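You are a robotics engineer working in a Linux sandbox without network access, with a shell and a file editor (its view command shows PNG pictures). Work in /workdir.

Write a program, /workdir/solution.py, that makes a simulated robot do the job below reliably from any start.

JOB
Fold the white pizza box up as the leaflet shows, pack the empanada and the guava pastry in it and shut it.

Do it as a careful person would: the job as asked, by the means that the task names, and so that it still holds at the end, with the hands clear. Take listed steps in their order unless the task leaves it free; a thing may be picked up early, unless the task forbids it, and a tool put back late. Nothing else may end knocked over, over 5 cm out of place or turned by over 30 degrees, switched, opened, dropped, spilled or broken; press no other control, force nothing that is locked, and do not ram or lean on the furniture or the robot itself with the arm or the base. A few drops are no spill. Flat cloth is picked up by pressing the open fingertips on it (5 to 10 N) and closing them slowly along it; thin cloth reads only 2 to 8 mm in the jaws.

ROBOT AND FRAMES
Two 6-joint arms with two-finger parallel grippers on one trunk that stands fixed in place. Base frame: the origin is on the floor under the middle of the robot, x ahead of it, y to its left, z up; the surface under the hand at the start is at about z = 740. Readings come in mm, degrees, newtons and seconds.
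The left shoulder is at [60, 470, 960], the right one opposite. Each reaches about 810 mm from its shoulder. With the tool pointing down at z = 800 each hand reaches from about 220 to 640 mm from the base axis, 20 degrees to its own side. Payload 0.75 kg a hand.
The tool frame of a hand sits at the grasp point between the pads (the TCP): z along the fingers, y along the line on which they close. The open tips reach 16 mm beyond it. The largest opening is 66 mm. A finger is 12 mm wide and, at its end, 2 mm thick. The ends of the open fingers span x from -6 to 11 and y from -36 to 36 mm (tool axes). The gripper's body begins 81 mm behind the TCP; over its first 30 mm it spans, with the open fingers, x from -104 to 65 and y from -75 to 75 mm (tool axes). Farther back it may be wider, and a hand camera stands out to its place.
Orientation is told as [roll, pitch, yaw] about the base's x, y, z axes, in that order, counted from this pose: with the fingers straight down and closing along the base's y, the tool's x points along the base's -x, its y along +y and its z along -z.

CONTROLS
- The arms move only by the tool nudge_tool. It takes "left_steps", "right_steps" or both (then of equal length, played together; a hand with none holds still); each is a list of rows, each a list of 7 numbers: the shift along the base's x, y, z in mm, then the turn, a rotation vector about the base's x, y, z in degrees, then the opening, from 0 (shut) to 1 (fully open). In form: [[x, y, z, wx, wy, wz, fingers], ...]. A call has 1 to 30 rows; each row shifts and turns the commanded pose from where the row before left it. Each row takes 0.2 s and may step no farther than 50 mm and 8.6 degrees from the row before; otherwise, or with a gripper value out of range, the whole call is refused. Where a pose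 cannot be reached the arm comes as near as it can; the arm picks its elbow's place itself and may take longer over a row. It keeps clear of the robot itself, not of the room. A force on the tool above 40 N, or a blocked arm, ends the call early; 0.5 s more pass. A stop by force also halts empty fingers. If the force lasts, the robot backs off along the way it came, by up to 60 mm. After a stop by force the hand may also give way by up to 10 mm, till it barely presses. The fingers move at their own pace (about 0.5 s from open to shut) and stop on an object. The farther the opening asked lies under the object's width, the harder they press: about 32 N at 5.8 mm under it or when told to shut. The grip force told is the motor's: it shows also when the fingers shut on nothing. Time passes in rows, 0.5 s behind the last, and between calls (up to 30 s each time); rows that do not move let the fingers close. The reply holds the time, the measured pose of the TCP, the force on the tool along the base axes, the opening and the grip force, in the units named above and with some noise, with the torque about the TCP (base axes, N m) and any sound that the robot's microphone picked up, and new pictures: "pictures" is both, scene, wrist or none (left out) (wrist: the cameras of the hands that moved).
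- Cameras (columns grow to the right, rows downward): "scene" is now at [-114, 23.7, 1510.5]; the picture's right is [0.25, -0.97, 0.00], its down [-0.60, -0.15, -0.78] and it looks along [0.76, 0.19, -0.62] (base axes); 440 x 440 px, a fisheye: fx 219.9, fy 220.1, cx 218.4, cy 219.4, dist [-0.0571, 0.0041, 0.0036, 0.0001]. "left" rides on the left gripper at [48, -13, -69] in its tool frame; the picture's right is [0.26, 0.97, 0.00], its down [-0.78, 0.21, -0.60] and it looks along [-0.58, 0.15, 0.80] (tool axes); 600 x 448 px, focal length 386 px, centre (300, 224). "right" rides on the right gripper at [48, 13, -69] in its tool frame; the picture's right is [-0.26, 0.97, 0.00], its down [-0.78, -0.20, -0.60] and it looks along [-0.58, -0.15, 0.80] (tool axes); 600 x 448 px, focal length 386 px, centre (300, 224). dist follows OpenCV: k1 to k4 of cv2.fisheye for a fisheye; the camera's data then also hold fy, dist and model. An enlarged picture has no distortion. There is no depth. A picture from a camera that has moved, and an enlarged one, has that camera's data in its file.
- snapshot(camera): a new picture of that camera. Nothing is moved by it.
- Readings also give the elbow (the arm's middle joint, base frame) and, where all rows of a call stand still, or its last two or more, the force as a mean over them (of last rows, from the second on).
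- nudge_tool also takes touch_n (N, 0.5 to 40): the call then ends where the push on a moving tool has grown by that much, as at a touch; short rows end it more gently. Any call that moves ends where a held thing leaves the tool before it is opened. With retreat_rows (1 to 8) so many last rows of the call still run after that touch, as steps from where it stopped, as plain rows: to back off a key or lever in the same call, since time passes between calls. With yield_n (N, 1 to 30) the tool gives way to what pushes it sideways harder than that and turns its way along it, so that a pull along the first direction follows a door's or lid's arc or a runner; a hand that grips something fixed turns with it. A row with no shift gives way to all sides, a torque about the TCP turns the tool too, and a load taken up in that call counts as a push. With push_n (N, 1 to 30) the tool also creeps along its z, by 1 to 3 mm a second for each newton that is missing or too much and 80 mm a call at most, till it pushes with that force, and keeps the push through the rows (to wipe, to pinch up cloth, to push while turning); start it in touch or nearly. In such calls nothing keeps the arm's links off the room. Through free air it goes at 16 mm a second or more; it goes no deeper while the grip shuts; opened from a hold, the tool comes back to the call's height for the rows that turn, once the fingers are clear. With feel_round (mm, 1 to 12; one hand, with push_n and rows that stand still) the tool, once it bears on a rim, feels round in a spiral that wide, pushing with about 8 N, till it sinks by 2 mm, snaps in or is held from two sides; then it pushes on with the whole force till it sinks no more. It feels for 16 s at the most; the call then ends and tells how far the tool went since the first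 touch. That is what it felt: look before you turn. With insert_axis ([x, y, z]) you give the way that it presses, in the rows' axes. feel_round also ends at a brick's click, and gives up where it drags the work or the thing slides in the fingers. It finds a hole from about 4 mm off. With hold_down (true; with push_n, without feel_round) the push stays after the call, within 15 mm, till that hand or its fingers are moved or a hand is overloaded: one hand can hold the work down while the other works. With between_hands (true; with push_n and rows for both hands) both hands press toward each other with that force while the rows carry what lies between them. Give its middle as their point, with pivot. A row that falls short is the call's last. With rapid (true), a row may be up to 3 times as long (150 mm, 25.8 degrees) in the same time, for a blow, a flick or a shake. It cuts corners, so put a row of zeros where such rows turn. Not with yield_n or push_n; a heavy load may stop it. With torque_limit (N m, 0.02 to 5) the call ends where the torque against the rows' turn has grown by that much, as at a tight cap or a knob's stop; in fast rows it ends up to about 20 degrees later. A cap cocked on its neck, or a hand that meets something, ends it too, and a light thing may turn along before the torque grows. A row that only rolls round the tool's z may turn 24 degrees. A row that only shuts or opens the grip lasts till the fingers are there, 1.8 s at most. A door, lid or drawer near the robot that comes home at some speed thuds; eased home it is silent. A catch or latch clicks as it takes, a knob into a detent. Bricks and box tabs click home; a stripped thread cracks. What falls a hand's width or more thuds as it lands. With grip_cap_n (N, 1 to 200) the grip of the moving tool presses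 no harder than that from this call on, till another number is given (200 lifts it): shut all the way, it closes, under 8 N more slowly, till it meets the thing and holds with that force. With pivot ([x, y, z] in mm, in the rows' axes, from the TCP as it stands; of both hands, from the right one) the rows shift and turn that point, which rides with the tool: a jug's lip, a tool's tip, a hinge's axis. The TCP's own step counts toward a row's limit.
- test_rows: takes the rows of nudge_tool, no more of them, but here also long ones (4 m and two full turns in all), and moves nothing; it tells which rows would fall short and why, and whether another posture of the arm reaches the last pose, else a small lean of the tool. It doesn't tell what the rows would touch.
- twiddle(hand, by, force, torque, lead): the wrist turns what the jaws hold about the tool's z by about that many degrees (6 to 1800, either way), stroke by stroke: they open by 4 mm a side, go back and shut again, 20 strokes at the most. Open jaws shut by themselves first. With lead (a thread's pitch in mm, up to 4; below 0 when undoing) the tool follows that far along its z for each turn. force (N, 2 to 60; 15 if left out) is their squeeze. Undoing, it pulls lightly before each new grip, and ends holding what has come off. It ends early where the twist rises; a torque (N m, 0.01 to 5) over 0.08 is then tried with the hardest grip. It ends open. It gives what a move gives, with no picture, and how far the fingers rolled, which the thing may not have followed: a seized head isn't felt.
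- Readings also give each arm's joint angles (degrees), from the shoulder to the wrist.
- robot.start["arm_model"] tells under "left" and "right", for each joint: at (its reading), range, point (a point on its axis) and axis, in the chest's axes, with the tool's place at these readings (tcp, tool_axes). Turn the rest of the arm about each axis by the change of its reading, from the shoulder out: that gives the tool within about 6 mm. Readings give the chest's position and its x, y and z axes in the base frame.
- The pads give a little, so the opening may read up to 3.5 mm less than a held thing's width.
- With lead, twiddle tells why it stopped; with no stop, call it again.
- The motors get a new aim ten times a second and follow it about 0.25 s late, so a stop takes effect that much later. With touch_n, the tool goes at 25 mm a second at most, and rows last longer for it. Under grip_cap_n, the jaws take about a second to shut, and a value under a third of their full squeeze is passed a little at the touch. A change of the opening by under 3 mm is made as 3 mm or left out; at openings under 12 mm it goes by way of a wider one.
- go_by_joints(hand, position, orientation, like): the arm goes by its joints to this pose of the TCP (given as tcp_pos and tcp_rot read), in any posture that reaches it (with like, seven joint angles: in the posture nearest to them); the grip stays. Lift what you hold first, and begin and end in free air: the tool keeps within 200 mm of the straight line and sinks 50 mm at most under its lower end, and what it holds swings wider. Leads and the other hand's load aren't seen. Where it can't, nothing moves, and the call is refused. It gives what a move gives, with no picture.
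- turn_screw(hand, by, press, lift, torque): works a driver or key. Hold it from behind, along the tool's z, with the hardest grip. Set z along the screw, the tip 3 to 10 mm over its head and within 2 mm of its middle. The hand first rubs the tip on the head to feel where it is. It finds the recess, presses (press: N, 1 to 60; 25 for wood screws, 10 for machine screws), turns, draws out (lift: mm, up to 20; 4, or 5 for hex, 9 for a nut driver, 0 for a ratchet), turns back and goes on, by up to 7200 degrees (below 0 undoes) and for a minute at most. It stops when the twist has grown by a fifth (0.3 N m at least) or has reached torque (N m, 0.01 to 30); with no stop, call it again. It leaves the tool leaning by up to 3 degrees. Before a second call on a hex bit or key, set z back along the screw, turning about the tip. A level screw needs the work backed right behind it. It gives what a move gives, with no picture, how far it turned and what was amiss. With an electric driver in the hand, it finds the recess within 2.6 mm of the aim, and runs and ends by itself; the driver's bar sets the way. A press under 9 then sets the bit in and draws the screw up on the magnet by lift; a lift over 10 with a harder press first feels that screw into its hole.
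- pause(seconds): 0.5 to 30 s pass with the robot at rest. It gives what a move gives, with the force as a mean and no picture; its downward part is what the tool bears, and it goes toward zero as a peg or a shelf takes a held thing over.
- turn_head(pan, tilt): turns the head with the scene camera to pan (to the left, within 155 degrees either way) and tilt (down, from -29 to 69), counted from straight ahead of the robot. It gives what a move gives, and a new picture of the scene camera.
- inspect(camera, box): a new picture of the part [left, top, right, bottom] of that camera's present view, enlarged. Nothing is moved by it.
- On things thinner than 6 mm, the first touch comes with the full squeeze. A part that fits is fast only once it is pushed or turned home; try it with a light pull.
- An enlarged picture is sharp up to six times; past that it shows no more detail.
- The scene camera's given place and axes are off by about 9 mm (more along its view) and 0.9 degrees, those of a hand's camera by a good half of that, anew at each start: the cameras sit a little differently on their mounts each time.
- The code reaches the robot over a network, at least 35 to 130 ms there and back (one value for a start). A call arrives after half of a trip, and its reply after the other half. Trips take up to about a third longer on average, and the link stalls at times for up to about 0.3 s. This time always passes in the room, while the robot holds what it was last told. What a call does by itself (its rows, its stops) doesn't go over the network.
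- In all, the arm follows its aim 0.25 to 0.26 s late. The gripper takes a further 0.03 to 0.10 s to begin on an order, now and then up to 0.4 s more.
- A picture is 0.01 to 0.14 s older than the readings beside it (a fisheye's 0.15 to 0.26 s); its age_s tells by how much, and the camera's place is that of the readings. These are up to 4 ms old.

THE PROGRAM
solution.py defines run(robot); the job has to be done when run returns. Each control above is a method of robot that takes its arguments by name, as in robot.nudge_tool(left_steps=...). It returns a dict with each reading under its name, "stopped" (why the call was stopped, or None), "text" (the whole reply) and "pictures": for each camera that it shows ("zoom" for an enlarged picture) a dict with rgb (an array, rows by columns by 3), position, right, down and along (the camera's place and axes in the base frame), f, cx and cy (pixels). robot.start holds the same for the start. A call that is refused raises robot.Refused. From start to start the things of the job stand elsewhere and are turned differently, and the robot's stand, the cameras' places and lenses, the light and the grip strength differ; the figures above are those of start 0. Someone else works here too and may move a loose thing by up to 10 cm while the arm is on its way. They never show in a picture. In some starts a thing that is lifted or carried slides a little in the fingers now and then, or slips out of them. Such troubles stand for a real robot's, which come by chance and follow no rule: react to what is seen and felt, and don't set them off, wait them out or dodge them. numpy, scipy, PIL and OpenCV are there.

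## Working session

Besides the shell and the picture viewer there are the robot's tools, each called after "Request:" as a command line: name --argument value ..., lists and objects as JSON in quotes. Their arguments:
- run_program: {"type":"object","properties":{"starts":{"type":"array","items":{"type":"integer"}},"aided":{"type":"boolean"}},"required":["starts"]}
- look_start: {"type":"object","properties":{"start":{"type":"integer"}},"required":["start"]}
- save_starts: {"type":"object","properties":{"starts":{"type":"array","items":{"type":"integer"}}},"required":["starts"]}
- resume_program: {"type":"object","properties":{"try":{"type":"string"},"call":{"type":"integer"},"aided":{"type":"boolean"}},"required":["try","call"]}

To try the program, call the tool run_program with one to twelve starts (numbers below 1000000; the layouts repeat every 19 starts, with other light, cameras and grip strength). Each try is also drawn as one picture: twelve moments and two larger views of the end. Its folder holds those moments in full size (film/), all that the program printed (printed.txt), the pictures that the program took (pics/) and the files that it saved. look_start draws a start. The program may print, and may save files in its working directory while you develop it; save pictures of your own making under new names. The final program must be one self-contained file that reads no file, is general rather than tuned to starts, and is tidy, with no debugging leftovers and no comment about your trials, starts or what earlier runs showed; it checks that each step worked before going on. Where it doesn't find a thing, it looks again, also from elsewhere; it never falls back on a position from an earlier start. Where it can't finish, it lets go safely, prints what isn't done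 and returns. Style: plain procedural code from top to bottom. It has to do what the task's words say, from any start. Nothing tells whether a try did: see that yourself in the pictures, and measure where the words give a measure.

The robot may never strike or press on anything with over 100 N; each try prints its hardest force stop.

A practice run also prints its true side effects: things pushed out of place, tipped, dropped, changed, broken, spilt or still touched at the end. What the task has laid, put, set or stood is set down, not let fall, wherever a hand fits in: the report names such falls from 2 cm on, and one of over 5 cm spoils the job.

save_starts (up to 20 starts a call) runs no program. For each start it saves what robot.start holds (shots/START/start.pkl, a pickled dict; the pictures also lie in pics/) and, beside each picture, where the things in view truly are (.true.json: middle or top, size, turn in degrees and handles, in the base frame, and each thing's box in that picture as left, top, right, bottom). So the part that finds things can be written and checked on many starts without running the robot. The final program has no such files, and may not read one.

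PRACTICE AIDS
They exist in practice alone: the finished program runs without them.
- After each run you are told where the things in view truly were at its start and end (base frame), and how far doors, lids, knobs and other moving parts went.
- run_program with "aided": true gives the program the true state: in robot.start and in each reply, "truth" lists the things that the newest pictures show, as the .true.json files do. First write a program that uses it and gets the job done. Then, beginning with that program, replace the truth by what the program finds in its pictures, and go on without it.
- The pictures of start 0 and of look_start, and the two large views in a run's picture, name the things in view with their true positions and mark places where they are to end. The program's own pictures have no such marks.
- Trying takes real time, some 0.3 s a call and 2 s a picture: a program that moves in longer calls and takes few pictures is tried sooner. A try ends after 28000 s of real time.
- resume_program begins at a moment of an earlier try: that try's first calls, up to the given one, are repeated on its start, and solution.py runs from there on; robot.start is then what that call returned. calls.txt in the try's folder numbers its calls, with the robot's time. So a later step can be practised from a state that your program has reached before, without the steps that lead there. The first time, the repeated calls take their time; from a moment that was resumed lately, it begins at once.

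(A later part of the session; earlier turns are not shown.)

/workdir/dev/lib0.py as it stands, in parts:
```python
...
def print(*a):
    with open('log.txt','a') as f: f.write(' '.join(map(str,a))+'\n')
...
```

```bash
cd /workdir; ls runs/116_start173; sed -n 150,205p runs/116_start173/calls.txt; cd src; sed -n 420,600p e_job.py
```

```text
calls.txt
film
film.png
pics
printed.txt
solution.py
150 318.6 s nudge_tool
151 319.6 s nudge_tool
152 321.1 s nudge_tool
153 322.1 s nudge_tool
154 323.6 s nudge_tool
155 325.6 s nudge_tool
156 326.9 s nudge_tool
157 328.5 s nudge_tool
158 331.6 s nudge_tool
159 332.4 s go_by_joints
160 333.8 s nudge_tool
161 335.2 s nudge_tool
162 337.9 s nudge_tool
163 338.7 s go_by_joints
164 338.8 s inspect
165 343.2 s nudge_tool
166 344.2 s nudge_tool
167 344.2 s inspect
168 347.7 s nudge_tool
169 348.7 s nudge_tool
170 349.5 s nudge_tool
171 350.4 s nudge_tool
172 351.4 s nudge_tool
173 352.2 s nudge_tool
174 353.5 s nudge_tool
175 354.8 s nudge_tool
176 355.6 s nudge_tool
177 356.9 s nudge_tool
178 357.9 s nudge_tool
179 358.7 s nudge_tool
180 360.4 s nudge_tool
181 361.9 s nudge_tool
182 363.5 s nudge_tool
183 365.0 s nudge_tool
184 366.1 s nudge_tool
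185 367.9 s nudge_tool
186 369.5 s nudge_tool
187 371.7 s nudge_tool
188 373.9 s nudge_tool
189 376.0 s nudge_tool
190 378.2 s nudge_tool
191 380.0 s nudge_tool
192 381.5 s nudge_tool
193 383.3 s nudge_tool
194 384.9 s nudge_tool
195 386.7 s nudge_tool
196 388.2 s nudge_tool
197 389.9 s nudge_tool
198 393.1 s nudge_tool
199 393.2 s inspect
200 394.1 s inspect
201 414.6 s inspect
202 416.7 s turn_head
203 416.8 s inspect
204 438.2 s turn_head
205 438.3 s inspect
        seen=find_food(true_camera(hand_picture('right',reply)))
        if name not in seen: raise Hitch(f'the {name} is not where it was')
        moved=np.linalg.norm(seen[name][0][:2]-place[:2]); place=seen[name][0]; note(name,seen[name])
        if moved<20: break
    R,_=food_grip(place)
    go(right=food_goal(place,R,55,1))
    reply=go(right=food_goal(place,R,32,1),step=12,rest=1,pictures='wrist')
    inside,about=orange_at(name,place,hand_picture('right',reply))
    if inside<.85-.04*S.attempt or about>.6+.06*S.attempt: raise Hitch(f'the {name} has been moved')
    idle=go(right=food_goal(place,R,13,1),step=7,rest=1)['right_wrist_force'][2]
    for z in range(7,-9,-3):
        if go(right=food_goal(place,R,z,1,1.5),step=4,rest=1)['right_wrist_force'][2]>idle+4.5: break
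    z-=lag('right')[2]+1
    go(right=food_goal(place,R,z,0,1),rest=9,grip_cap_n=5)
    if S.reply['right_grip_width']>(56.5 if name=='empanada' else 48): go(right=food_goal(place,R,z+1.5,0),rest=6)
    check_jaws(name)
    go(right=[food_goal(place,R,z+10,0),food_goal(place,R,40,0)],step=8,rest=1)
    check_jaws(name)
    return place
def pack(name):
    """Carries a piece low to the box and sets it down on its side of the floor."""
    food=survey_food((name,))
    if S.attempt>1: food=S.packed|food
    if name not in food: raise Hitch(f'the {name} is not to be seen')
    if S.attempt>1 and is_packed(name,food[name]):
        S.packed[name]=food[name]; return True
    place=take(name,food[name]); look()
    R,heading=food_grip(place); spin=S.box[2]+90-heading
    if name=='empanada': u=33*np.sign(np.cos(np.radians(place[2]-heading)))
    else:
        other=in_box('empanada',S.packed['empanada'])[:,0]; side=-np.sign(other.mean())
        u=side*np.clip((side*other).max()+38,24,34)
    def at_box(v,z,opening=0,force=0): return food_goal([*on_box(u,v,0)[:2],0],rz(spin)@R,z,opening,force)
    rise=[at_box(-170,40),at_box(-150,62)] if in_box(name,place)[:,1].max()<-92 else [food_goal(place,R,60,0)]
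    go(right=rise+[at_box(2,62)],step=25)
    go(right=[at_box(2,12),at_box(2,CARD,0,1)],step=8,rest=1)
    opening=min(.94,(S.reply['right_grip_width']+10)/66)
    go(right=at_box(2,CARD+1,opening),rest=2,grip_cap_n=200)
    go(right=at_box(2,60,opening),step=12)
    step_back('right'); look()
    picture=head_picture(around(S.box,(-100,130),(-110,110))); seen=find_food(true_camera(picture),CARD); note(seen)
    S.packed[name]=seen[name][0] if name in seen else np.r_[on_box(u,2,0)[:2],place[2]+spin]
    return is_packed(name,S.packed[name]) and orange_at(name,S.packed[name],picture)[0]>.5
'## Shutting'
def is_shut():
    """The box is shut if the food does not show and the lid lies flat on an upright back wall."""
    patches=orange_patches(true_camera(head_picture(around(S.box,(-100,130),(-110,110)))))
    hidden=not any(np.linalg.norm(middle-on_box(0,0,15))<70 for _,middle in patches)
    look({'back':88,'lid':92,'flap':88} if hidden else {'back':48,'lid':38,'flap':72})
    return hidden and S.fold['back']>80 and S.fold['back']+S.fold['lid']>172
def shut_lid():
    """The left hand pushes the back wall up and the lid down; the right one holds the box, then tucks the flap in."""
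    if S.attempt and is_shut(): return True
    if S.attempt and (S.fold['flap']<63 or S.fold['lid']>42) and not fold_flap(): return False
    def outside(wall,bend,along,clear=0):
        origin,A=lid_frame(wall,bend); return origin+A@[0,along,-2.5-clear],A[:,2]
    def shove(wall,bend,along,lean,clear=0,force=0):
        point,normal=outside(wall,bend,along,clear); return at(point,aim(lean,-90),push=normal*force)
    def heave(wall,gap=0,height=42): return at([0,86.3,CARD/2]+rx(wall)@[0,height,-2],aim(63,-90),gap/66,1,rx(wall)@[0,0,wall/18])
    def clasp(bend,force=4,behind=4,wall=90):
        low=[0,86.3,CARD/2]+rx(wall)@[0,30,-2]
        along=min(np.arange(30,70,.25),key=lambda r:abs(np.linalg.norm(outside(wall,bend,r)[0]-low)-66))
        point,normal=outside(wall,bend,along); across=point-low
        return at(point,aim(bearing(-across[1],across[2]),-90),1,-1,normal*force-[0,behind,0])
    def tuck(bend,flap,along=18,force=0,clear=0):
        origin,A=lid_frame(90,bend); point=origin+A@([0,162,0]+rx(flap)@[0,along,-2.5-clear])
        return prong(point[1:],26,(force,0),38)
    wall,bend=S.fold['back'],S.fold['lid']
    behind=[at((0,330,190),aim(55,-90)),shove(wall,bend,200,60,45),shove(wall,bend,140,60,35)]
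    hold_front(left=[raised('left',190)]+behind)
    pushes=[shove(w,max(b,bend),along,62,force=1) for w,b,along in((22,26,128),(32,35,80),(36,36,40),(42,35,8)) if w>wall+8]
    go(left=pushes+[heave(max(wall,52)),heave(70),heave(88),heave(88,33),heave(88,66,37)],right=straddle(-75,46,10,3),step=12)
    go(left=[clasp(max(38,bend),wall=88)]+[clasp(b) for b in(44,52,58) if b>bend],right=straddle(-75,46,10,6),step=7)
    go(left=clasp(59,0,0),right=straddle(-75,46,5),least=2)
    leave_front()
    S.fold['back']=87; look({'lid':53})
    bend=S.fold['lid']+S.fold['back']-90; flap=S.fold['flap']
    go(right=tuck(bend,flap,clear=22),step=20)
    go(right=[tuck(bend,flap+5),tuck(bend+4,88,18,1),tuck(64,97,18,3)],left=[clasp(bend,2,1),clasp(bend+4,3,4),clasp(64,4,6)],step=8,loose=True)
    for force in(4,7,10):
        go(right=[tuck(68,102,18,force),tuck(73,104,18,force),tuck(78,104,16,force),tuck(82,100,13,force-2)],left=[clasp(68,4,6),clasp(73,5,6),clasp(78,6,6),clasp(83,6,5)],step=8,rest=1,loose=True)
        if S.reply['left_wrist_force'][2]<12: break
        go(right=tuck(68,100,17,force),left=clasp(66,3,5),step=12,loose=True)
    else: raise Hitch('the flap does not go in')
    go(right=[tuck(82,98,12,0,15),prong((-115,110),26,gap=38)],left=clasp(84,6,1),step=14,loose=True)
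    go(left=clasp(90,12,1),step=5,rest=3)
    wait(5)
    go(left=raised('left',45),step=4)
    step_back('left','right',height=130); wait(3)
    return is_shut()
'## The job'
STEPS=[('get the blank ready',get_ready),('fold the far side wall',fold_wall,FAR),('fold the near side wall',fold_wall,NEAR),
 ('fold the near front ear',fold_front_ear,NEAR),('fold the far front ear',fold_front_ear,FAR),('fold the near back ear',fold_back_ear,NEAR),('fold the far back ear',fold_back_ear,FAR),
 ('raise the front wall',raise_front),('crease its ridge',crease_ridge),('roll the front wall in',roll_front),('crease the far back ear',crease_back_ear,FAR),('crease the near back ear',crease_back_ear,NEAR),
 ('loosen the lid',loosen_lid),('raise the back wall',raise_back),('fold the near wing',fold_wing,NEAR),('fold the far wing',fold_wing,FAR),('fold the flap',fold_flap),
 ('pack the empanada',pack,'empanada'),('pack the guava pastry',pack,'pastry'),('shut the lid',shut_lid)]
def let_go():
    """Opens what grips and draws the hands back along their fingers; one that holds the box down goes last."""
    for hand in sorted(SIDE,key=holding_card,reverse=True):
        arm=S.arm[hand]
        for attempt in range(3):
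            try:
                stay(hand)
                go(grip_cap_n=200,rest=3,**{hand:arm.goal._replace(grip=1.*holding_card(hand))})
                go(step=15,**{hand:in_reach(hand,arm.goal._replace(p=arm.goal.p-50*arm.goal.R[:,2]+[0,0,10]))})
                step_back(hand,height=250 if hand=='left' else 120)
                jump(hand,*arm.goal[:2])
                break
            except Hitch as hitch: print(f'While the {hand} hand let go: {hitch}')
def work(what,step,*arguments):
    """Tries a step until it has worked: four times at the most, or seven with the food, which may slip or be moved."""
    for S.attempt in range(7 if step is pack else 4):
        try:
            if S.attempt and step is not get_ready: look(S.fold); slide(S.place,3)
            if step(*arguments): return True
            print(f'Could not yet {what}.')
        except(Hitch,ValueError,IndexError,cv2.error) as hitch:
            print(f'Could not yet {what}: {hitch}'); let_go()
    return False
def run(robot):
    """Works through the steps in the leaflet's order, and stops at one that cannot be done."""
    begin(robot)
    for done,step in enumerate(STEPS):
        if not work(*step):
            let_go(); print('Not done:',', '.join(what for what,*_ in STEPS[done:])); return
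    print('The box is folded, packed and shut.')
```

```bash
cd /workdir; ls runs/116_start173/film; ls runs/116_start173/pics | sed -n 150,260p | tr '\n' ' '; cat src/z_dev.py
```

```text
00_0s.png
01_38s.png
02_61s.png
03_101s.png
04_148s.png
05_218s.png
06_273s.png
07_376s.png
08_495s.png
09_574s.png
10_598s.png
11_642s.png
import pickle,sys,glob,time,traceback,os
np.set_printoptions(precision=1,suppress=True,linewidth=220,legacy='1.25')
FAKE=[]; DRY=None; SNAP=None; ERR=None
def note(*a):
    with open('log.txt','a') as f: f.write(' '.join('%.2f'%x if isinstance(x,(float,np.floating)) else str(x) for x in a).replace('array','')+'\n')
print=lambda *a:note('PRINT',*a)
SHORT={('wall',-1):('LS','left side'),('wall',1):('RS','right side'),('back ear',-1):('LBE','left back ear'),('back ear',1):('RBE','right back ear'),('front ear',-1):('LFE','left front ear'),('front ear',1):('RFE','right front ear'),'back':('BW','back wall'),'front':('FW','front wall'),'ridge':('WT','wall top'),'inner':('IW','inner wall'),'lid':('LID','lid'),'flap':('FLAP','lid flap'),('wing',-1):('LW','left lid wing'),('wing',1):('RW','right lid wing')}
def things(r): return {x['name']:x for x in r.get('truth') or []}
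def angles(r):
    T=things(r); b=T.get('white pizza box'); new={k:T['white pizza box '+n]['now'] for k,(_,n) in SHORT.items() if 'white pizza box '+n in T}
    out=[f"{SHORT[k][0]}={v:.0f}" for k,v in new.items() if abs(v-S.shown.get(k,0))>1.5]
    S.shown.update({k:v for k,v in new.items() if abs(v-S.shown.get(k,0))>1.5}); S.true.update(new)
    for k,n in(('box','white pizza box'),('emp','empanada'),('pas','guava pastry')):
        if n in T:
            v=(*map(int,T[n]['centre']),int(T[n]['yaw']),T[n]['tilt']); S.true[k]=v
            if abs(np.subtract(v,S.shown.get(k,(0,)*5))).max()>1: out.append(f'{k}={v}'.replace(' ','')); S.shown[k]=v
    if out: note('     >',*out)
def true_folds(t): return {k:(t['ridge']+t.get('inner',0))/2 if k=='ridge' else v for k,v in t.items() if k in PANELS and k!='inner'}
def true_place(T):
    P,Q=([[0,0]],[T['white pizza box']['centre'][:2]]) if 'white pizza box' in T else ([],[])
    for n,p in(('left side',(-81.5,0)),('right side',(81.5,0)),('front wall',(0,-86.3)),('back wall',(0,86.3))):
        if 'white pizza box '+n in T: P.append(p); Q.append(T['white pizza box '+n]['pivot'][:2])
    if len(P)<2: return None
    P,Q=np.array(P,float)@[1,1j],np.array(Q,float)@[1,1j]
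    a=np.angle(((Q-Q.mean())*np.conj(P-P.mean())).sum()); c=Q.mean()-P.mean()*np.exp(1j*a)
    return np.array([c.real,c.imag,np.degrees(a)])
def save():
    pickle.dump({k:(v if k!='arm' else {h:dict(vars(a),goal=tuple(a.goal)) for h,a in v.items()}) for k,v in vars(S).items() if k not in('robot','reply','raw')},open(f'st_{S.n}.pkl','wb'))
def restore(robot):
    S.robot=robot; S.reply=robot.start; q={h:inverse(h,*read_pose(robot.start,h)) for h in SIDE}; best=[]
    for f in glob.glob('/workdir/runs/0[7-9]*/st_*.pkl')+glob.glob('/workdir/runs/[1-9]*/st_*.pkl'):
        d=pickle.load(open(f,'rb')); best.append((round(sum(abs(d['arm'][h]['q']-q[h]).max() for h in SIDE),1),-os.path.getmtime(f),f))
    miss,_,f=min(best); note('resume',f,miss); assert miss<1
    S.view=S.home=(10,55); S.calibrated=True; S.clicked=False; S.rolled=pickle.load(open(f,'rb'))['fold']['front']>80
    for k,v in pickle.load(open(f,'rb')).items():
        setattr(S,k,{h:SimpleNamespace(**dict(a,goal=Goal(*a['goal']))) for h,a in v.items()} if k=='arm' else v)
_call,_go,_calibrate,_head_picture,_hand_picture=call,go,calibrate,head_picture,hand_picture
def call(name,**kw):
    S.n+=1; r=S.raw=_call(name,**kw)
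    extra=[l for l in r.get('text','').split('\n') if l and not l.startswith(('stops so','left_','right_','t:','chest','head','left joints','right joints'))]
    if extra and name in('nudge_tool','go_by_joints','pause'): note('   text:',*[e[:230] for e in extra])
    if name!='nudge_tool': angles(r)
    return r
def caller():
    f=sys._getframe(2)
    while f.f_code.co_name in('hurry','go','step_back','head_picture'): f=f.f_back
    return f'{f.f_code.co_name[:12]}:{f.f_lineno-f.f_code.co_firstlineno}'
def go(left=None,right=None,**kw):
    tag=caller(); S.tag=tag
    try:
        r=_go(left,right,**kw)
        if FAKE and tag==FAKE[0][0] and FAKE[0][1](r): FAKE.pop(0); raise Hitch('fake')
        return r
    finally:
        for h,w in(('left',left),('right',right)):
            if w and hasattr(S,'box') and not DRY:
                g=S.arm[h].goal; t=tip(h); f=lambda x,k=0:','.join('%.*f'%(k,y) for y in x)
                if t[2]<260: note(S.n,tag,h[0],f(t),'e',f(t-S.axes.T@(g.p+g.R@g.point-on_box(0,0,0))),'F',f(S.axes.T@np.array(S.reply[h+'_wrist_force'])),'w%.0f/%.0f'%(S.reply[h+'_grip_width'],S.reply[h+'_finger_force']))
            elif hasattr(S,'box') and not DRY and S.arm[h].goal.push.any():
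                F=S.axes.T@np.array(S.reply[h+'_wrist_force'])
                if np.linalg.norm(F)>25: note('     holder',S.n,tag,h[0],'%.0f'%np.linalg.norm(F),','.join('%.0f'%x for x in F),'push %.0f'%S.arm[h].goal.push[2])
        if not DRY: angles(S.raw)
        if SNAP and tag.startswith(SNAP[0]):
            S.n+=1; p=_head_picture(around(S.box,*SNAP[1:])+[0,0,30]); S.n-=1; cv2.imwrite(f'snap_{S.n:03d}.png',p['rgb'][...,::-1])
def keep(kind,picture,**more):
    if not DRY: pickle.dump(dict({k:v for k,v in picture.items() if k not in('white','dark','rgb')},png=cv2.imencode('.png',picture['rgb'])[1],head=S.head,things=things(S.raw),bias=S.bias,box=getattr(S,'box',None),fold=dict(S.fold),true=dict(S.true),**more),open(f'{kind}_{S.n:03d}.pkl','wb'))
def head_picture(points):
    p=_head_picture(points); S.last=None; keep('zoom',p,tag=caller(),expected=getattr(S,'expected',None)); return p
def hand_picture(hand,reply):
    p=_hand_picture(hand,reply); keep(hand,p,offset=S.arm[hand].offset,mount=S.arm[hand].mount); return p
def calibrate():
    ok=_calibrate(); t=true_place(things(S.raw))
    if t is not None: S.bias=S.box-t; note('bias',S.bias)
    return ok
_look=globals().get('look')
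def look(expected={}):
    S.expected=dict(expected)
    if DRY: S.fold.update(expected); return
    if not S.calibrated: find_blank(); return
    if _look and not USE_TRUTH: _look(expected)
    else:
        S.fold.update(expected)
        head_picture(around(S.box,(-150,190),(-215,370)))
        t=true_place(things(S.raw))
        if t is not None: set_box(t+S.bias)
        S.fold.update(true_folds(S.true))
    t=true_place(things(S.raw))
    if ERR and list(expected)==['lid'] and S.stage==19 and not S.attempt: set_box(S.box+ERR)
    if expected or t is None: note('   seen',S.box,folds())
    if t is not None and S.bias is not None and not USE_TRUTH: note('   look',caller(),'err',S.box-S.bias-t,*[f'{SHORT[k][0]}={S.fold[k]:.0f}({v:.0f})' for k,v in true_folds(S.true).items() if abs(S.fold[k]-v)>5 and 'white pizza box '+SHORT[k][1] in things(S.raw)])
def folds(): return ' '.join(f'{SHORT[k][0]}={v:.0f}' for k,v in S.fold.items() if k in SHORT and abs(v)>4)
def dev_run(robot,first=0,last=99,tries=2,snap=None,err=None):
    global SNAP,ERR; SNAP=snap; ERR=err
    try:
        if robot.start['t']>1 or DRY and first: restore(robot); first=S.stage if first is None else first
        else: first=first or 0; S.n=0; S.true={}; S.shown={}; S.bias=None; begin(robot)
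        for S.stage,(what,step,*arguments) in list(enumerate(STEPS))[first:last+1]:
            save(); note('==',S.stage,what,'call',S.n,'t',S.reply.get('t'),'cpu',time.process_time(),time.strftime('%T'))
            for S.attempt in range(tries+3*(step is pack)):
                try:
                    if S.attempt: note('RETRY',what)
                    if S.attempt and step is not get_ready: look(S.fold); slide(S.place,3)
                    if step(*arguments): break
                except Hitch as hitch: note('HITCH',what,S.tag,hitch); let_go()
            else: note('FAILED',what); return
        S.stage+=1; save(); note('== END call',S.n,'t',S.reply.get('t'),time.strftime('%T'))
    except Exception as e:
        note('CRASH',repr(e),[(f.name,f.lineno) for f in traceback.extract_tb(e.__traceback__)])
        if DRY: raise
```

```bash
cd /workdir; ls runs/116_start173/pics | grep png | tr '\n' ' '; sed -n 118,150p runs/116_start173/calls.txt | tr '\n' ';'; cat /tmp/tile.py
```

```text
000_left.png 000_right.png 000_scene.png 003_scene.png 004_zoom.png 005_zoom.png 013_zoom.png 015_zoom.png 016_left.png 016_right.png 017_left.png 017_right.png 019_left.png 019_right.png 022_zoom.png 023_zoom.png 031_zoom.png 035_zoom.png 053_zoom.png 054_zoom.png 062_zoom.png 066_zoom.png 083_zoom.png 086_zoom.png 094_zoom.png 095_zoom.png 102_zoom.png 105_zoom.png 112_zoom.png 114_zoom.png 123_zoom.png 131_zoom.png 133_zoom.png 135_zoom.png 147_zoom.png 150_zoom.png 164_zoom.png 170_zoom.png 174_zoom.png 199_zoom.png 202_zoom.png 236_zoom.png 237_zoom.png 238_zoom.png 240_scene.png 241_zoom.png 242_scene.png 243_zoom.png 244_scene.png 245_zoom.png 246_scene.png 247_zoom.png 256_zoom.png 257_zoom.png 258_zoom.png 260_scene.png 261_zoom.png 262_scene.png 263_zoom.png 264_scene.png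 265_zoom.png 266_scene.png 267_zoom.png 276_zoom.png 277_zoom.png 278_zoom.png 280_scene.png 281_zoom.png 282_scene.png 283_zoom.png 284_scene.png 285_zoom.png 286_scene.png 287_zoom.png 118 262.9 s nudge_tool;119 263.6 s nudge_tool;120 263.7 s inspect;121 266.8 s nudge_tool;122 268.6 s nudge_tool;123 270.0 s nudge_tool;124 273.0 s nudge_tool;125 278.6 s pause;126 280.4 s nudge_tool;127 281.6 s nudge_tool;128 283.8 s nudge_tool;129 286.7 s nudge_tool;130 288.7 s nudge_tool;131 291.5 s nudge_tool;132 291.5 s inspect;133 294.6 s nudge_tool;134 296.8 s nudge_tool;135 297.8 s nudge_tool;136 298.6 s nudge_tool;137 300.9 s nudge_tool;138 301.0 s inspect;139 304.9 s nudge_tool;140 305.6 s nudge_tool;141 305.8 s inspect;142 308.7 s nudge_tool;143 309.6 s nudge_tool;144 311.5 s nudge_tool;145 312.7 s nudge_tool;146 314.1 s nudge_tool;147 315.2 s nudge_tool;148 316.5 s nudge_tool;149 317.4 s nudge_tool;150 318.6 s nudge_tool;import cv2,numpy as np,glob,sys
def tile(fs,out,w=420,c=3):
    ims=[]
    for f in fs:
        im=cv2.imread(f); im=cv2.resize(im,(w,int(im.shape[0]*w/im.shape[1]))); cv2.putText(im,f.split('start')[1].replace('/pics',''),(4,14),0,.45,(0,0,255),1); ims.append(im)
    h=max(i.shape[0] for i in ims); ims=[np.pad(i,((0,h-i.shape[0]),(0,0),(0,0))) for i in ims]
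    while len(ims)%c: ims.append(0*ims[0])
    cv2.imwrite(out,np.vstack([np.hstack(ims[i:i+c]) for i in range(0,len(ims),c)]))
if __name__=='__main__': tile([glob.glob(f'/workdir/runs/{sys.argv[1]}/pics/{n}*.png')[0] for n in sys.argv[2:]],'/tmp/a.png')
```

```bash
cd /workdir; python3 /tmp/tile.py 116_start173 147 150 164 170 174 199 202 236
```

```text
(no output)
```

View /tmp/a.png

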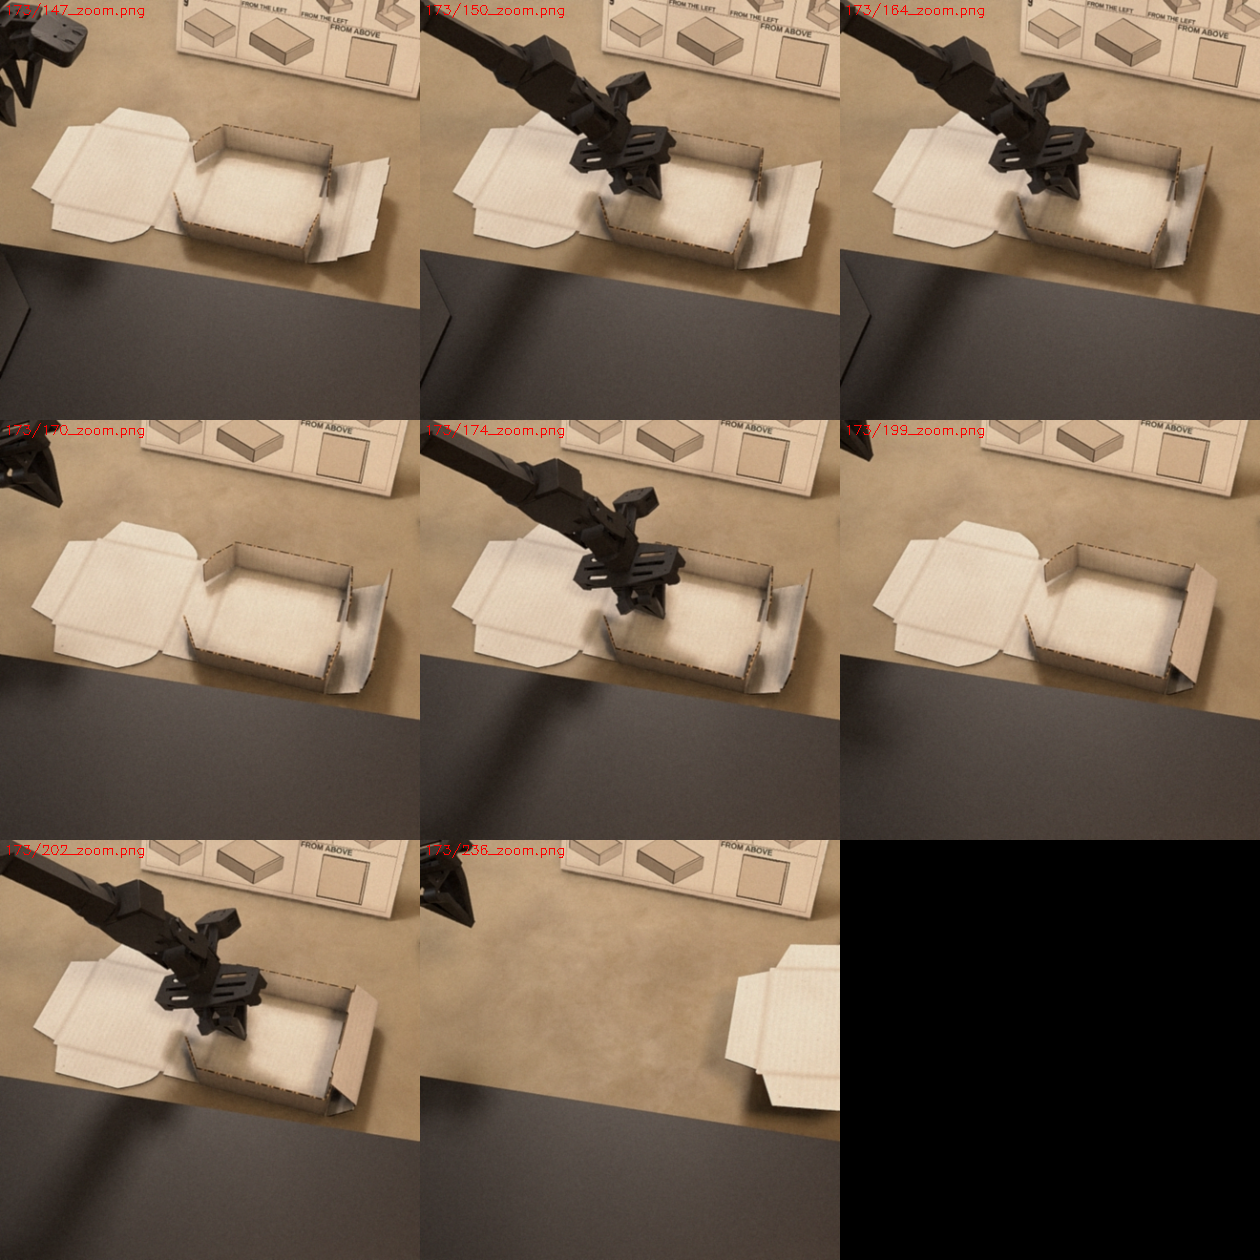

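```bash
cd /workdir; cat dev/l.sh; dev/l.sh 107_start138 8 9 | cut -c1-170
```

```text
#!/bin/bash
# l.sh run [first stage] [last stage]
r=/workdir/runs/$1; [ -d $r ] || r=$(ls -d /workdir/runs/${1}* | tail -1); echo $r; a=${2:-0}; b=$((${3:-98}+1))
awk -v a=$a -v b=$b '/^== [0-9]/{on=($2>=a&&$2<b)} /^== END/{on=1} on' $r/log.txt | sed -z 's/\n     >/ >/g' | sed 's/ cpu .*[0-9]:[0-9][0-9]//; s/(the readings are from.*//; s/,741,/,/; s/,742,/,/; s/,0)/)/g' | awk '!(/let_go:/ && !/>/) && !/^   score/ && !/^   text/' | cut -c1-${W:-170}; tail -5 $r/printed.txt
/workdir/runs/107_start138
== 8 crease its ridge call 124 t 272.90
125 pin:4 l -1,42,2 e -1,-0,-1 F -1,1,20 w0/25
   look look_again:2 err [1.4 0.5 0.4]
127 crease_ridge:7 r 3,-177,80 e 3,-3,0 F -5,-6,3 w40/0
128 crease_ridge:7 r 2,-128,31 e 2,-1,-2 F -5,-7,5 w40/0
129 crease_ridge:8 r 2,-126,32 e 2,1,-0 F 3,5,-9 w2/33 > WT=5
130 crease_ridge:11 r 2,-131,6 e 2,4,-0 F -5,-10,8 w2/34 > FW=0 WT=88 IW=5
132 crease_ridge:13 r 1,-126,28 e 1,-1,-4 F -6,-10,0 w2/33 > FW=28 WT=52 IW=1
133 crease_ridge:14 r -0,-127,28 e -0,-1,-4 F 2,2,-6 w33/0 > FW=22 WT=50
134 crease_ridge:15 r 1,-131,3 e 1,-2,-2 F -4,-9,4 w66/0
135 crease_ridge:16 r 1,-91,45 e 1,1,1 F -6,-13,4 w66/0 > RS=82 LFE=89 RFE=88 FW=84
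136 crease_ridge:17 r 1,-179,74 e 1,1,1 F 6,8,-5 w66/0 > LFE=84 RFE=82 FW=41
137 crease_ridge:18 r -6,-559,154 e 0,0,-0 F 8,4,-1 w66/0
   seen [346.  155.1  -1.6] FW=41 WT=25 LS=85 LBE=58 LFE=84 RS=84 RBE=55 RFE=84
   look crease_ridge:18 err [1.1 0.5 0.3]
== 9 roll the front wall in call 138 t 306.00
139 slide:9 l 1,42,2 e 1,0,-0 F -1,2,14 w0/26 > box=(350,156,-3)
140 drag:9 l 3,44,3 e 3,2,0 F -4,11,14 w0/26 > FW=37 box=(337,85,-3)
141 drag:12 l 1,36,3 e 4,1,0 F -3,10,15 w0/26 > box=(335,77,-3)
142 drag:13 l 0,40,3 e -0,-3,1 F 5,-9,-1 w0/26 > box=(335,80,-3)
143 slide:11 l 6,265,197 e 0,-1,1 F 1,-0,-6 w0/26 > box=(335,82,-3)
   look slide:11 err [1.2 0.2 0.1]
145 pin:4 l -1,41,3 e -1,-1,-0 F -3,2,23 w0/26
146 pin:5 l -1,41,3 e -1,-1,-0 F -4,3,19 w0/25
   look look_again:2 err [1.8 1.2 0.2] LBE=60(55)
148 roll_front:10 r 2,-143,59 e 2,-1,-1 F -4,-6,3 w50/0
149 creep:4 r 1,-131,59 e 1,-1,-1 F -5,-6,3 w50/0
150 creep:4 r 0,-101,70 e 1,-1,-2 F -6,-8,2 w50/0 > FW=60 WT=54
151 creep:4 r 0,-86,70 e 1,-3,-4 F -5,-9,3 w50/0 > LS=84 LFE=86 RFE=86 FW=72 WT=59
152 creep:4 r -2,-68,65 e -0,-2,-4 F 1,-1,6 w40/2 > LFE=90 RFE=94 FW=85 WT=63
153 creep:4 r -1,-60,61 e -1,-1,-3 F -1,-3,-3 w37/0 > LFE=99 RFE=103 FW=91 WT=66 IW=4
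154 creep:4 r -1,-58,58 e -2,-0,-1 F -6,-12,10 w37/0 > RS=84 IW=14
155 creep:4 r -1,-58,50 e -2,0,-2 F -6,-11,12 w37/1 > LS=89 RS=89 RFE=101 WT=83
156 creep:4 r -1,-58,41 e -3,-0,-5 F -4,-9,8 w35/1 > LS=91 RS=91 LFE=94 RFE=94 WT=99 IW=17
157 creep:4 r -1,-57,35 e -3,1,-5 F -5,-8,8 w32/1 > IW=29
158 creep:4 r -0,-60,28 e -3,0,-7 F -4,-8,7 w30/2 > LFE=92 RFE=92 IW=44
159 creep:4 r -0,-64,26 e -3,1,-4 F -5,-7,6 w24/2 > IW=52
160 creep:4 r -0,-67,26 e -3,5,1 F -6,-7,8 w20/15 > LFE=90 RFE=90 IW=58
161 seat:1 r 0,-75,17 e 0,5,5 F -6,-11,8 w28/1
162 seat:2 r 0,-82,18 e 0,1,6 F 3,10,6 w9/33 > LS=89 RS=89 WT=69 IW=111 box=(336,80,-3)
163 <genexpr>:0 r 0,-82,18 e 0,3,6 F 6,15,2 w9/14
164 <genexpr>:0 r 0,-82,17 e 0,3,5 F 0,1,15 w9/10 > WT=80 IW=100
165 roll_front:19 r 0,-85,12 e 0,-2,-4 F 7,15,-4 w33/0 > FW=90
166 roll_front:20 r 17,-453,155 e 1,-0,1 F 7,4,-2 w33/0
   seen [330.1  81.7  -2.4] FW=89 WT=96 LS=89 LBE=60 LFE=85 RS=90 RBE=56 RFE=85
   look roll_front:20 err [2.1 0.3 0.3] RFE=85(90) WT=96(90) LBE=60(55)
   look is_rolled:3 err [2.  0.7 0.2] LBE=61(55)
== END call 365 t 748.80 07:57:36
```

```bash
cd /workdir; cat > solution.py <<'E'
def run(robot):
    r=robot.start
    print(r['text'][:900])
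    r=robot.snapshot(camera='scene')
    for x in r.get('truth') or []:
        if 'pizza box' in x['name']: print(x['name'],x.get('now'),x['centre'])
    r=robot.inspect(camera='scene',box=[170,130,300,260])
E
```

```text
(no output)
```

Request:
resume_program --try "116_start173" --call 124 --aided true

```text
start 173: the program crashed; ended at 273 s after 1 calls; force stops 0; side effects: takeout is still touched; takeout roll is still touched; takeout inner is still touched; picture: runs/117_start173/film.png
truly, at the start (base frame, mm): white pizza box middle [339.0, 140.0, 741.0], turned -11.0 degrees; empanada middle [414.0, -205.0, 755.0], turned -71.0 degrees; white pizza box inside top [339.0, 142.0, 743.0], turned -11.0 degrees; guava pastry middle [511.0, -183.0, 755.0], turned -81.0 degrees; white pizza box inner wall middle [307.0, -22.0, 741.0], turned to 0.0 degrees (shut 90.0, open 0.0); white pizza box wall top middle [312.0, 4.0, 741.0], turned to -0.0 degrees (shut 90.0, open 0.0); small baking sheet middle [463.0, -194.0, 744.0], turned -77.0 degrees; white pizza box front wall middle [317.0, 31.0, 741.0], turned to -0.0 degrees (shut 90.0, open 0.0); white pizza box right front ear middle [420.0, 9.0, 741.0], turned to -0.0 degrees (shut 90.0, open 0.0); white pizza box left side middle [235.0, 160.0, 741.0], turned to 0.0 degrees (shut 90.0, open 0.0); white pizza box back wall middle [360.0, 249.0, 741.0], turned to -0.0 degrees (shut 90.0, open 0.0); white pizza box right side middle [442.0, 120.0, 741.0], turned to 0.0 degrees (shut 90.0, open 0.0); white pizza box left back ear middle [256.0, 268.0, 741.0], turned to 0.0 degrees (shut 90.0, open 0.0); white pizza box right back ear middle [463.0, 228.0, 741.0], turned to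 0.0 degrees (shut 90.0, open 0.0); white pizza box lid middle [380.0, 352.0, 741.0], turned to 0.0 degrees (shut 90.0, open 0.0); white pizza box left lid wing middle [287.0, 374.0, 741.0], turned to 0.0 degrees (shut 90.0, open 0.0)
truly, at the end (base frame, mm): white pizza box middle [349.0, 155.0, 741.0], turned -4.0 degrees; empanada middle [414.0, -205.0, 755.0], turned -71.0 degrees; white pizza box inside top [349.0, 157.0, 743.0], turned -4.0 degrees; guava pastry middle [511.0, -183.0, 755.0], turned -81.0 degrees; white pizza box inner wall middle [338.0, 17.0, 769.0], turned to 62.0 degrees (shut 90.0, open 0.0); white pizza box wall top middle [338.0, 18.0, 743.0], turned to 33.0 degrees (shut 90.0, open 0.0); white pizza box front wall middle [340.0, 45.0, 741.0], turned to -0.1 degrees (shut 90.0, open 0.0); white pizza box back wall middle [357.0, 266.0, 741.0], turned to 0.1 degrees (shut 90.0, open 0.0); white pizza box right front ear middle [398.0, 64.0, 769.0], turned to 82.6 degrees (shut 90.0, open 0.0); white pizza box right back ear middle [419.0, 249.0, 768.0], turned to 55.2 degrees (shut 90.0, open 0.0); white pizza box left back ear middle [295.0, 258.0, 767.0], turned to 55.0 degrees (shut 90.0, open 0.0); white pizza box right side middle [433.0, 149.0, 765.0], turned to 82.9 degrees (shut 90.0, open 0.0); white pizza box left side middle [266.0, 162.0, 766.0], turned to 85.4 degrees (shut 90.0, open 0.0); white pizza box lid middle [365.0, 371.0, 742.0], turned to -0.1 degrees (shut 90.0, open 0.0); white pizza box right lid wing middle [461.0, 367.0, 742.0], turned to 0.2 degrees (shut 90.0, open 0.0); white pizza box left lid wing middle [270.0, 381.0, 742.0], turned to 0.2 degrees (shut 90.0, open 0.0)
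truly, parts that move: white pizza box inner wall turns from 90 (shut) to 0 (open) degrees: 0 at the start, 0 to 62 on the way, 62 at the end; white pizza box wall top turns from 90 (shut) to 0 (open) degrees: -0 at the start, -0 to 33 on the way, 33 at the end; white pizza box front wall turns from 90 (shut) to 0 (open) degrees: -0 at the start, -0.2 to 75.2 on the way, -0.1 at the end; white pizza box right front ear turns from 90 (shut) to 0 (open) degrees: -0 at the start, -12.9 to 140.2 on the way, 82.6 at the end; white pizza box left side turns from 90 (shut) to 0 (open) degrees: 0 at the start, 0 to 147 on the way, 85.4 at the end; white pizza box back wall turns from 90 (shut) to 0 (open) degrees: -0 at the start, -0.1 to 0.2 on the way, 0.1 at the end; white pizza box right side turns from 90 (shut) to 0 (open) degrees: 0 at the start, 0 to 140.7 on the way, 82.9 at the end; white pizza box left back ear turns from 90 (shut) to 0 (open) degrees: 0 at the start, -29 to 107.3 on the way, 55 at the end
t: 273.0
left_tcp_pos: [354.5, 202.6, 757.5]
left_tcp_rot: [-26.5, -0.2, -4.4]
left_wrist_force: [-0.1, 0.9, 15.1]
left_mean force: [-0.8, 0.62, 15.36]
left_ft_torque: [-0.05, -0.02, 0.1]
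left_grip_width: 0.0
left_finger_force: 26.0
left_joint angles: [30.7, 28.8, 0.0, 120.5, 54.3, 29.4, -21.7]
left_elbow: [228.9, 370.1, 1194.0]
right_tcp_pos: [346.4, 11.7, 767.7]
right_tcp_rot: [-4.0, 6.4, -6.8]
right_wrist_force: [-7.8, -16.3, 7.6]
right_mean force: [-6.14, -14.62, 8.44]
right_ft_torque: [0.34, -0.03, 0.07]
right_grip_width: 2.0
right_finger_force: 32.8
right_joint angles: [57.8, 62.4, 0.0, 43.1, 4.2, 80.9, 63.4]
right_elbow: [216.0, -222.0, 1046.1]
right joints allow a turn about the tool's z of: [110.0, -240.0]
chest position: [-0.1, -0.1, 959.8]
chest axes: [[1.0, 0.0, 0.0002], [0.0, 1.0, 0.0002], [-0.0002, -0.0002, 1.0]]
head pan, tilt: [10.0, 55.0]
white pizza box None [349.0, 155.0, 741.0]
Traceback (most recent call last):
  File "solution.py", line 6, in run
    if 'pizza box' in x['name']: print(x['name'],x.get('now'),x['centre'])
                                                              ~^^^^^^^^^^
KeyError: 'centre'
```

```bash
cd /workdir; for d in runs/10[0-8]_* runs/09[5-9]_*; do [ -f $d/log.txt ] || continue; echo -n "$(basename $d) "; W=200 dev/l.sh $(basename $d) 7 8 | grep -E "seen|crease_ridge:(8|11|13) |look raise_front" | sed -E 's/ F [-0-9,]+//; s/crease_ridge//; s/   seen \[[^]]*\]//; s/(LS|RS|LBE|RBE|LFE|RFE)=[0-9()]+ ?//g; s/   look raise_front:[0-9]+//' | tr '\n' '|'; echo; done | grep -E ":11" | cut -c1-250
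```

```text
105_start110  FW=36 | err [-0.6 -0.5  0. ]|120 :8 r 0,-126,31 e 0,1,0 w2/33 > WT=4 IW=3|121 :11 r 1,-134,4 e 1,0,-2 w2/33 > FW=-0 WT=91 IW=6|123 :13 r 1,-127,29 e 1,-1,-3 w2/33 > FW=32 WT=50 IW=1| FW=43 WT=23 |
105_start111  FW=35 | err [0.2 0.3 0.1]|133 :8 r -1,-127,30 e -1,1,0 w2/33 > WT=6 IW=6|134 :11 r 0,-135,4 e 0,-1,-1 w2/33 > FW=-0 WT=87 IW=10|136 :13 r 0,-128,29 e 0,-3,-4 w2/33 > FW=30 WT=50 IW=2| FW=42 WT=26 |
105_start112  FW=35 | err [0.2 0.3 0.2]|121 :8 r 0,-127,31 e 0,1,0 w2/31 > IW=4|122 :11 r 3,-136,5 e 3,-1,-1 w2/31 > FW=-0 WT=86 IW=10|124 :13 r 2,-129,30 e 2,-3,-3 w2/31 > FW=32 WT=49 IW=2| FW=41 WT=26 |
105_start113  FW=36 | err [ 0.1 -0.4  0.4]|121 :8 r -1,-127,29 e -1,1,-2 w2/33 > FW=35 WT=5 IW=4|122 :11 r 1,-134,3 e 1,-0,-2 w2/32 > FW=-0 WT=89 IW=8|124 :13 r 1,-128,28 e 1,-2,-4 w2/33 > FW=31 WT=49 IW=2| FW=43 WT=26 |
105_start114  FW=38 | err [0.6 0.1 0.3]|119 :8 r -1,-125,31 e -1,1,-1 w2/26|120 :11 r -1,-137,0 e -1,-3,-5 w2/26 > FW=-0 WT=89 IW=7|122 :13 r -1,-127,29 e -1,-1,-3 w2/26 > FW=35 WT=46 IW=1| FW=43 WT=24 |
105_start115  FW=33 | err [ 0.6 -0.8  0.5]|115 :8 r -2,-128,29 e -2,1,1 w2/33 > FW=33 WT=6 IW=5|116 :11 r 0,-134,5 e 0,0,-1 w2/33 > FW=-0 WT=86 IW=8|118 :13 r 0,-128,29 e 0,-2,-3 w2/33 > FW=30 WT=49 IW=2| FW=42 WT=25 |
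105_start116  FW=37 | err [0.6 0.8 0.2]|120 :8 r -1,-126,31 e -1,1,-1 w2/32 > IW=3|121 :11 r 2,-134,4 e 2,-0,-2 w2/33 > FW=-0 WT=88 IW=9|123 :13 r 2,-127,29 e 2,-2,-4 w2/32 > FW=31 WT=50 IW=2| FW=43 WT=27 |
105_start117  FW=37 | err [1.1 0.7 0.2]|115 :8 r -1,-126,32 e -1,0,-0 w2/33 > WT=5|116 :11 r -0,-135,3 e -0,-1,-2 w2/32 > FW=-0 WT=92 IW=5|118 :13 r 0,-127,29 e 0,-2,-3 w2/33 > FW=32 WT=49 IW=1| FW=41 WT=24 |
105_start118  FW=34 | err [0.5 0.6 0.4]|121 :8 r 0,-130,29 e 0,-1,-1 w2/34 > WT=6 IW=4|122 :11 r 1,-134,5 e 1,-0,-1 w2/33 > FW=-0 WT=88 IW=8|124 :13 r 1,-128,29 e 1,-3,-3 w2/33 > FW=31 WT=49 IW=2| FW=42 WT=24 |
105_start121  FW=34 | err [-0.  -0.1  0.1] |123 :8 r -0,-129,29 e -0,-1,-1 w2/33 > FW=33 WT=7 IW=4|124 :11 r 0,-134,4 e 0,0,-1 w2/33 > FW=-0 WT=81 IW=7|126 :13 r 0,-128,27 e 0,-3,-5 w2/33 > FW=28 WT=52 IW=2| FW=43 WT=24 |
105_start124  FW=38 BW=4 | err [ 0.6 -0.7  0.5]|120 :8 r 1,-126,32 e 1,1,0 w2/29|121 :11 r 2,-134,5 e 2,1,-1 w2/29 > FW=-0 WT=87 IW=7|123 :13 r 1,-127,29 e 1,-2,-3 w2/29 > FW=31 WT=50 IW=2| FW=42 WT=26 |
105_start128  FW=39 | err [-0.3 -0.2  0.3]|147 :8 r 1,-125,31 e 1,0,-3 w2/28 > WT=4|148 :11 r 1,-133,3 e 1,1,-2 w2/28 > FW=1 WT=85 IW=8 > WT=89|150 :13 r 0,-126,28 e 0,-1,-5 w2/28 > FW=31 WT=51 IW=1| FW=42 WT=23 |
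107_start133  FW=36 | err [0.4 0.5 0.2]|119 :8 r -1,-128,32 e -1,-0,1 w2/24 > WT=3 IW=4|120 :11 r -1,-138,3 e -1,-4,-3 w2/24 > FW=-0 WT=84 IW=12 > WT=86|122 :13 r -0,-129,29 e -0,-3,-3 w2/24 > FW=32 WT=49 IW=1| FW=42 WT=25 |
107_start134  FW=34 | err [ 1.3 -0.5  0.6]|117 :8 r -1,-128,30 e -1,0,-0 w2/33 > FW=33 WT=7 IW=5|118 :11 r -0,-134,5 e -0,1,-1 w2/33 > FW=-0 WT=86 IW=8|120 :13 r -0,-128,28 e -0,-2,-4 w2/33 > FW=28 WT=53 IW=2| FW=41 WT=26 |
107_start136  FW=36 | err [-0.   0.1 -0. ]|120 :8 r 0,-127,30 e 0,1,-1 w2/23 > WT=4|121 :11 r 0,-136,2 e 0,-2,-3 w2/23 > FW=-0 WT=88 IW=8|123 :13 r 0,-128,29 e 0,-2,-3 w2/23 > FW=33 WT=48 IW=1| FW=43 WT=26 |
107_start138  FW=37 | err [1.1 0.1 0.3]|129 :8 r 2,-126,32 e 2,1,-0 w2/33 > WT=5|130 :11 r 2,-131,6 e 2,4,-0 w2/34 > FW=0 WT=88 IW=5|132 :13 r 1,-126,28 e 1,-1,-4 w2/33 > FW=28 WT=52 IW=1| FW=41 WT=25 |
107_start139  FW=34 | err [ 0.8  0.3 -0.3]|121 :8 r -1,-127,31 e -1,2,1 w2/29 > WT=5 IW=5|122 :11 r 0,-134,5 e 0,0,-1 w2/29 > FW=-0 WT=87 IW=8|124 :13 r -0,-127,29 e -0,-2,-3 w2/29 > FW=31 WT=49 IW=2| FW=40 WT=24 |
107_start140  FW=35 | err [0.1 0.1 0. ]|127 :8 r -0,-127,29 e -0,1,-2 w2/33 > WT=6 IW=5|128 :11 r 2,-135,3 e 2,-0,-2 w2/33 > FW=-0 WT=85 IW=7|130 :13 r 2,-128,28 e 2,-2,-4 w2/33 > FW=31 WT=49 IW=2| FW=41 WT=26 |
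107_start141  FW=35 | err [ 0.2  0.3 -0. ]|124 :8 r -2,-129,28 e -2,-1,-2 w2/31 > FW=33 WT=6 IW=6|125 :11 r 2,-135,5 e 2,-0,-1 w2/31 > FW=-0 WT=82 IW=13|127 :13 r 1,-129,28 e 1,-3,-4 w2/32 > FW=29 WT=49 IW=4| FW=41 WT=24 |
107_start142  FW=33 | err [0.4 0.1 0.3]|121 :8 r 1,-128,28 e 1,1,-0 w2/31 > FW=33 WT=6 IW=6|122 :11 r 3,-135,5 e 3,-0,-1 w2/31 > FW=-0 WT=84 IW=11|124 :13 r 3,-128,29 e 3,-2,-3 w2/31 > FW=30 WT=49 IW=3| FW=42 WT=25 |
107_start144  FW=34 | err [1.2 0.4 0.4]|122 :8 r -1,-126,29 e -1,2,-1 w2/33 > WT=6|123 :11 r -1,-137,0 e -1,-3,-5 w2/33 > FW=0 WT=91 IW=6 > WT=92|125 :13 r -0,-127,28 e -0,-2,-4 w2/33 > FW=35 WT=48 IW=0| FW=44 WT=26 |
107_start145  FW=39 LW=4 | err [ 0.4 -0.  -0.3]|122 :8 r -1,-124,34 e -1,2,1 w2/26 > FW=42|123 :11 r -0,-134,3 e -0,0,-2 w2/26 > FW=-0 WT=91 IW=7|125 :13 r -1,-127,29 e -1,-1,-3 w2/26 > FW=32 WT=48 IW=2| FW=44 WT=25 |
107_start146  FW=34 | err [0.6 0.9 0.1]|121 :8 r -0,-128,29 e -0,0,-1 w2/33 > WT=5 IW=4|122 :11 r 1,-137,3 e 1,-3,-3 w2/33 > FW=-0 WT=89 IW=8|124 :13 r 1,-129,29 e 1,-3,-4 w2/33 > FW=32 WT=50 IW=0| FW=40 WT=25 |
107_start147  FW=37 | err [-0.7 -0.6  0.1]|123 :8 r 1,-126,30 e 1,1,-1 w2/33 > FW=38 WT=4|124 :11 r 2,-131,4 e 2,4,-2 w2/33 > FW=0 WT=88 IW=4 > box=(347,162,-5)|126 :13 r 1,-125,29 e 1,0,-4 w2/33 > FW=32 WT=49 IW=2| FW=43 WT=26 |
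095_start102  FW=35 | err [1.  0.3 0.5]|152 :8 r -1,-128,29 e -1,0,-1 w2/32 > FW=35 WT=6 IW=4|153 :11 r -1,-135,3 e -1,-1,-3 w2/32 > FW=-0 WT=80 IW=8|155 :13 r -1,-128,28 e -1,-2,-4 w2/32 > FW=31 WT=50 IW=1| FW=40 WT=25 |
095_start104  FW=36 | err [0.5 0.1 0.1]|132 :8 r -0,-126,30 e -0,2,-1 w2/33 > WT=6 IW=3|133 :11 r 0,-134,3 e 0,-0,-2 w2/33 > FW=-0 WT=91 IW=5|135 :13 r 0,-127,29 e 0,-1,-3 w2/33 > FW=32 WT=50 IW=1| FW=42 WT=27 |
```

```bash
cd /workdir; cat > solution.py <<'E'
def run(robot):
    r=robot.start
    print([l for l in r['text'].split('\n') if l.startswith(('right_tcp','right_wrist','right_grip','left_tcp_pos'))])
    r=robot.inspect(camera='scene',box=[190,140,290,240])
    r=robot.snapshot(camera='right')
E
```

```text
(no output)
```

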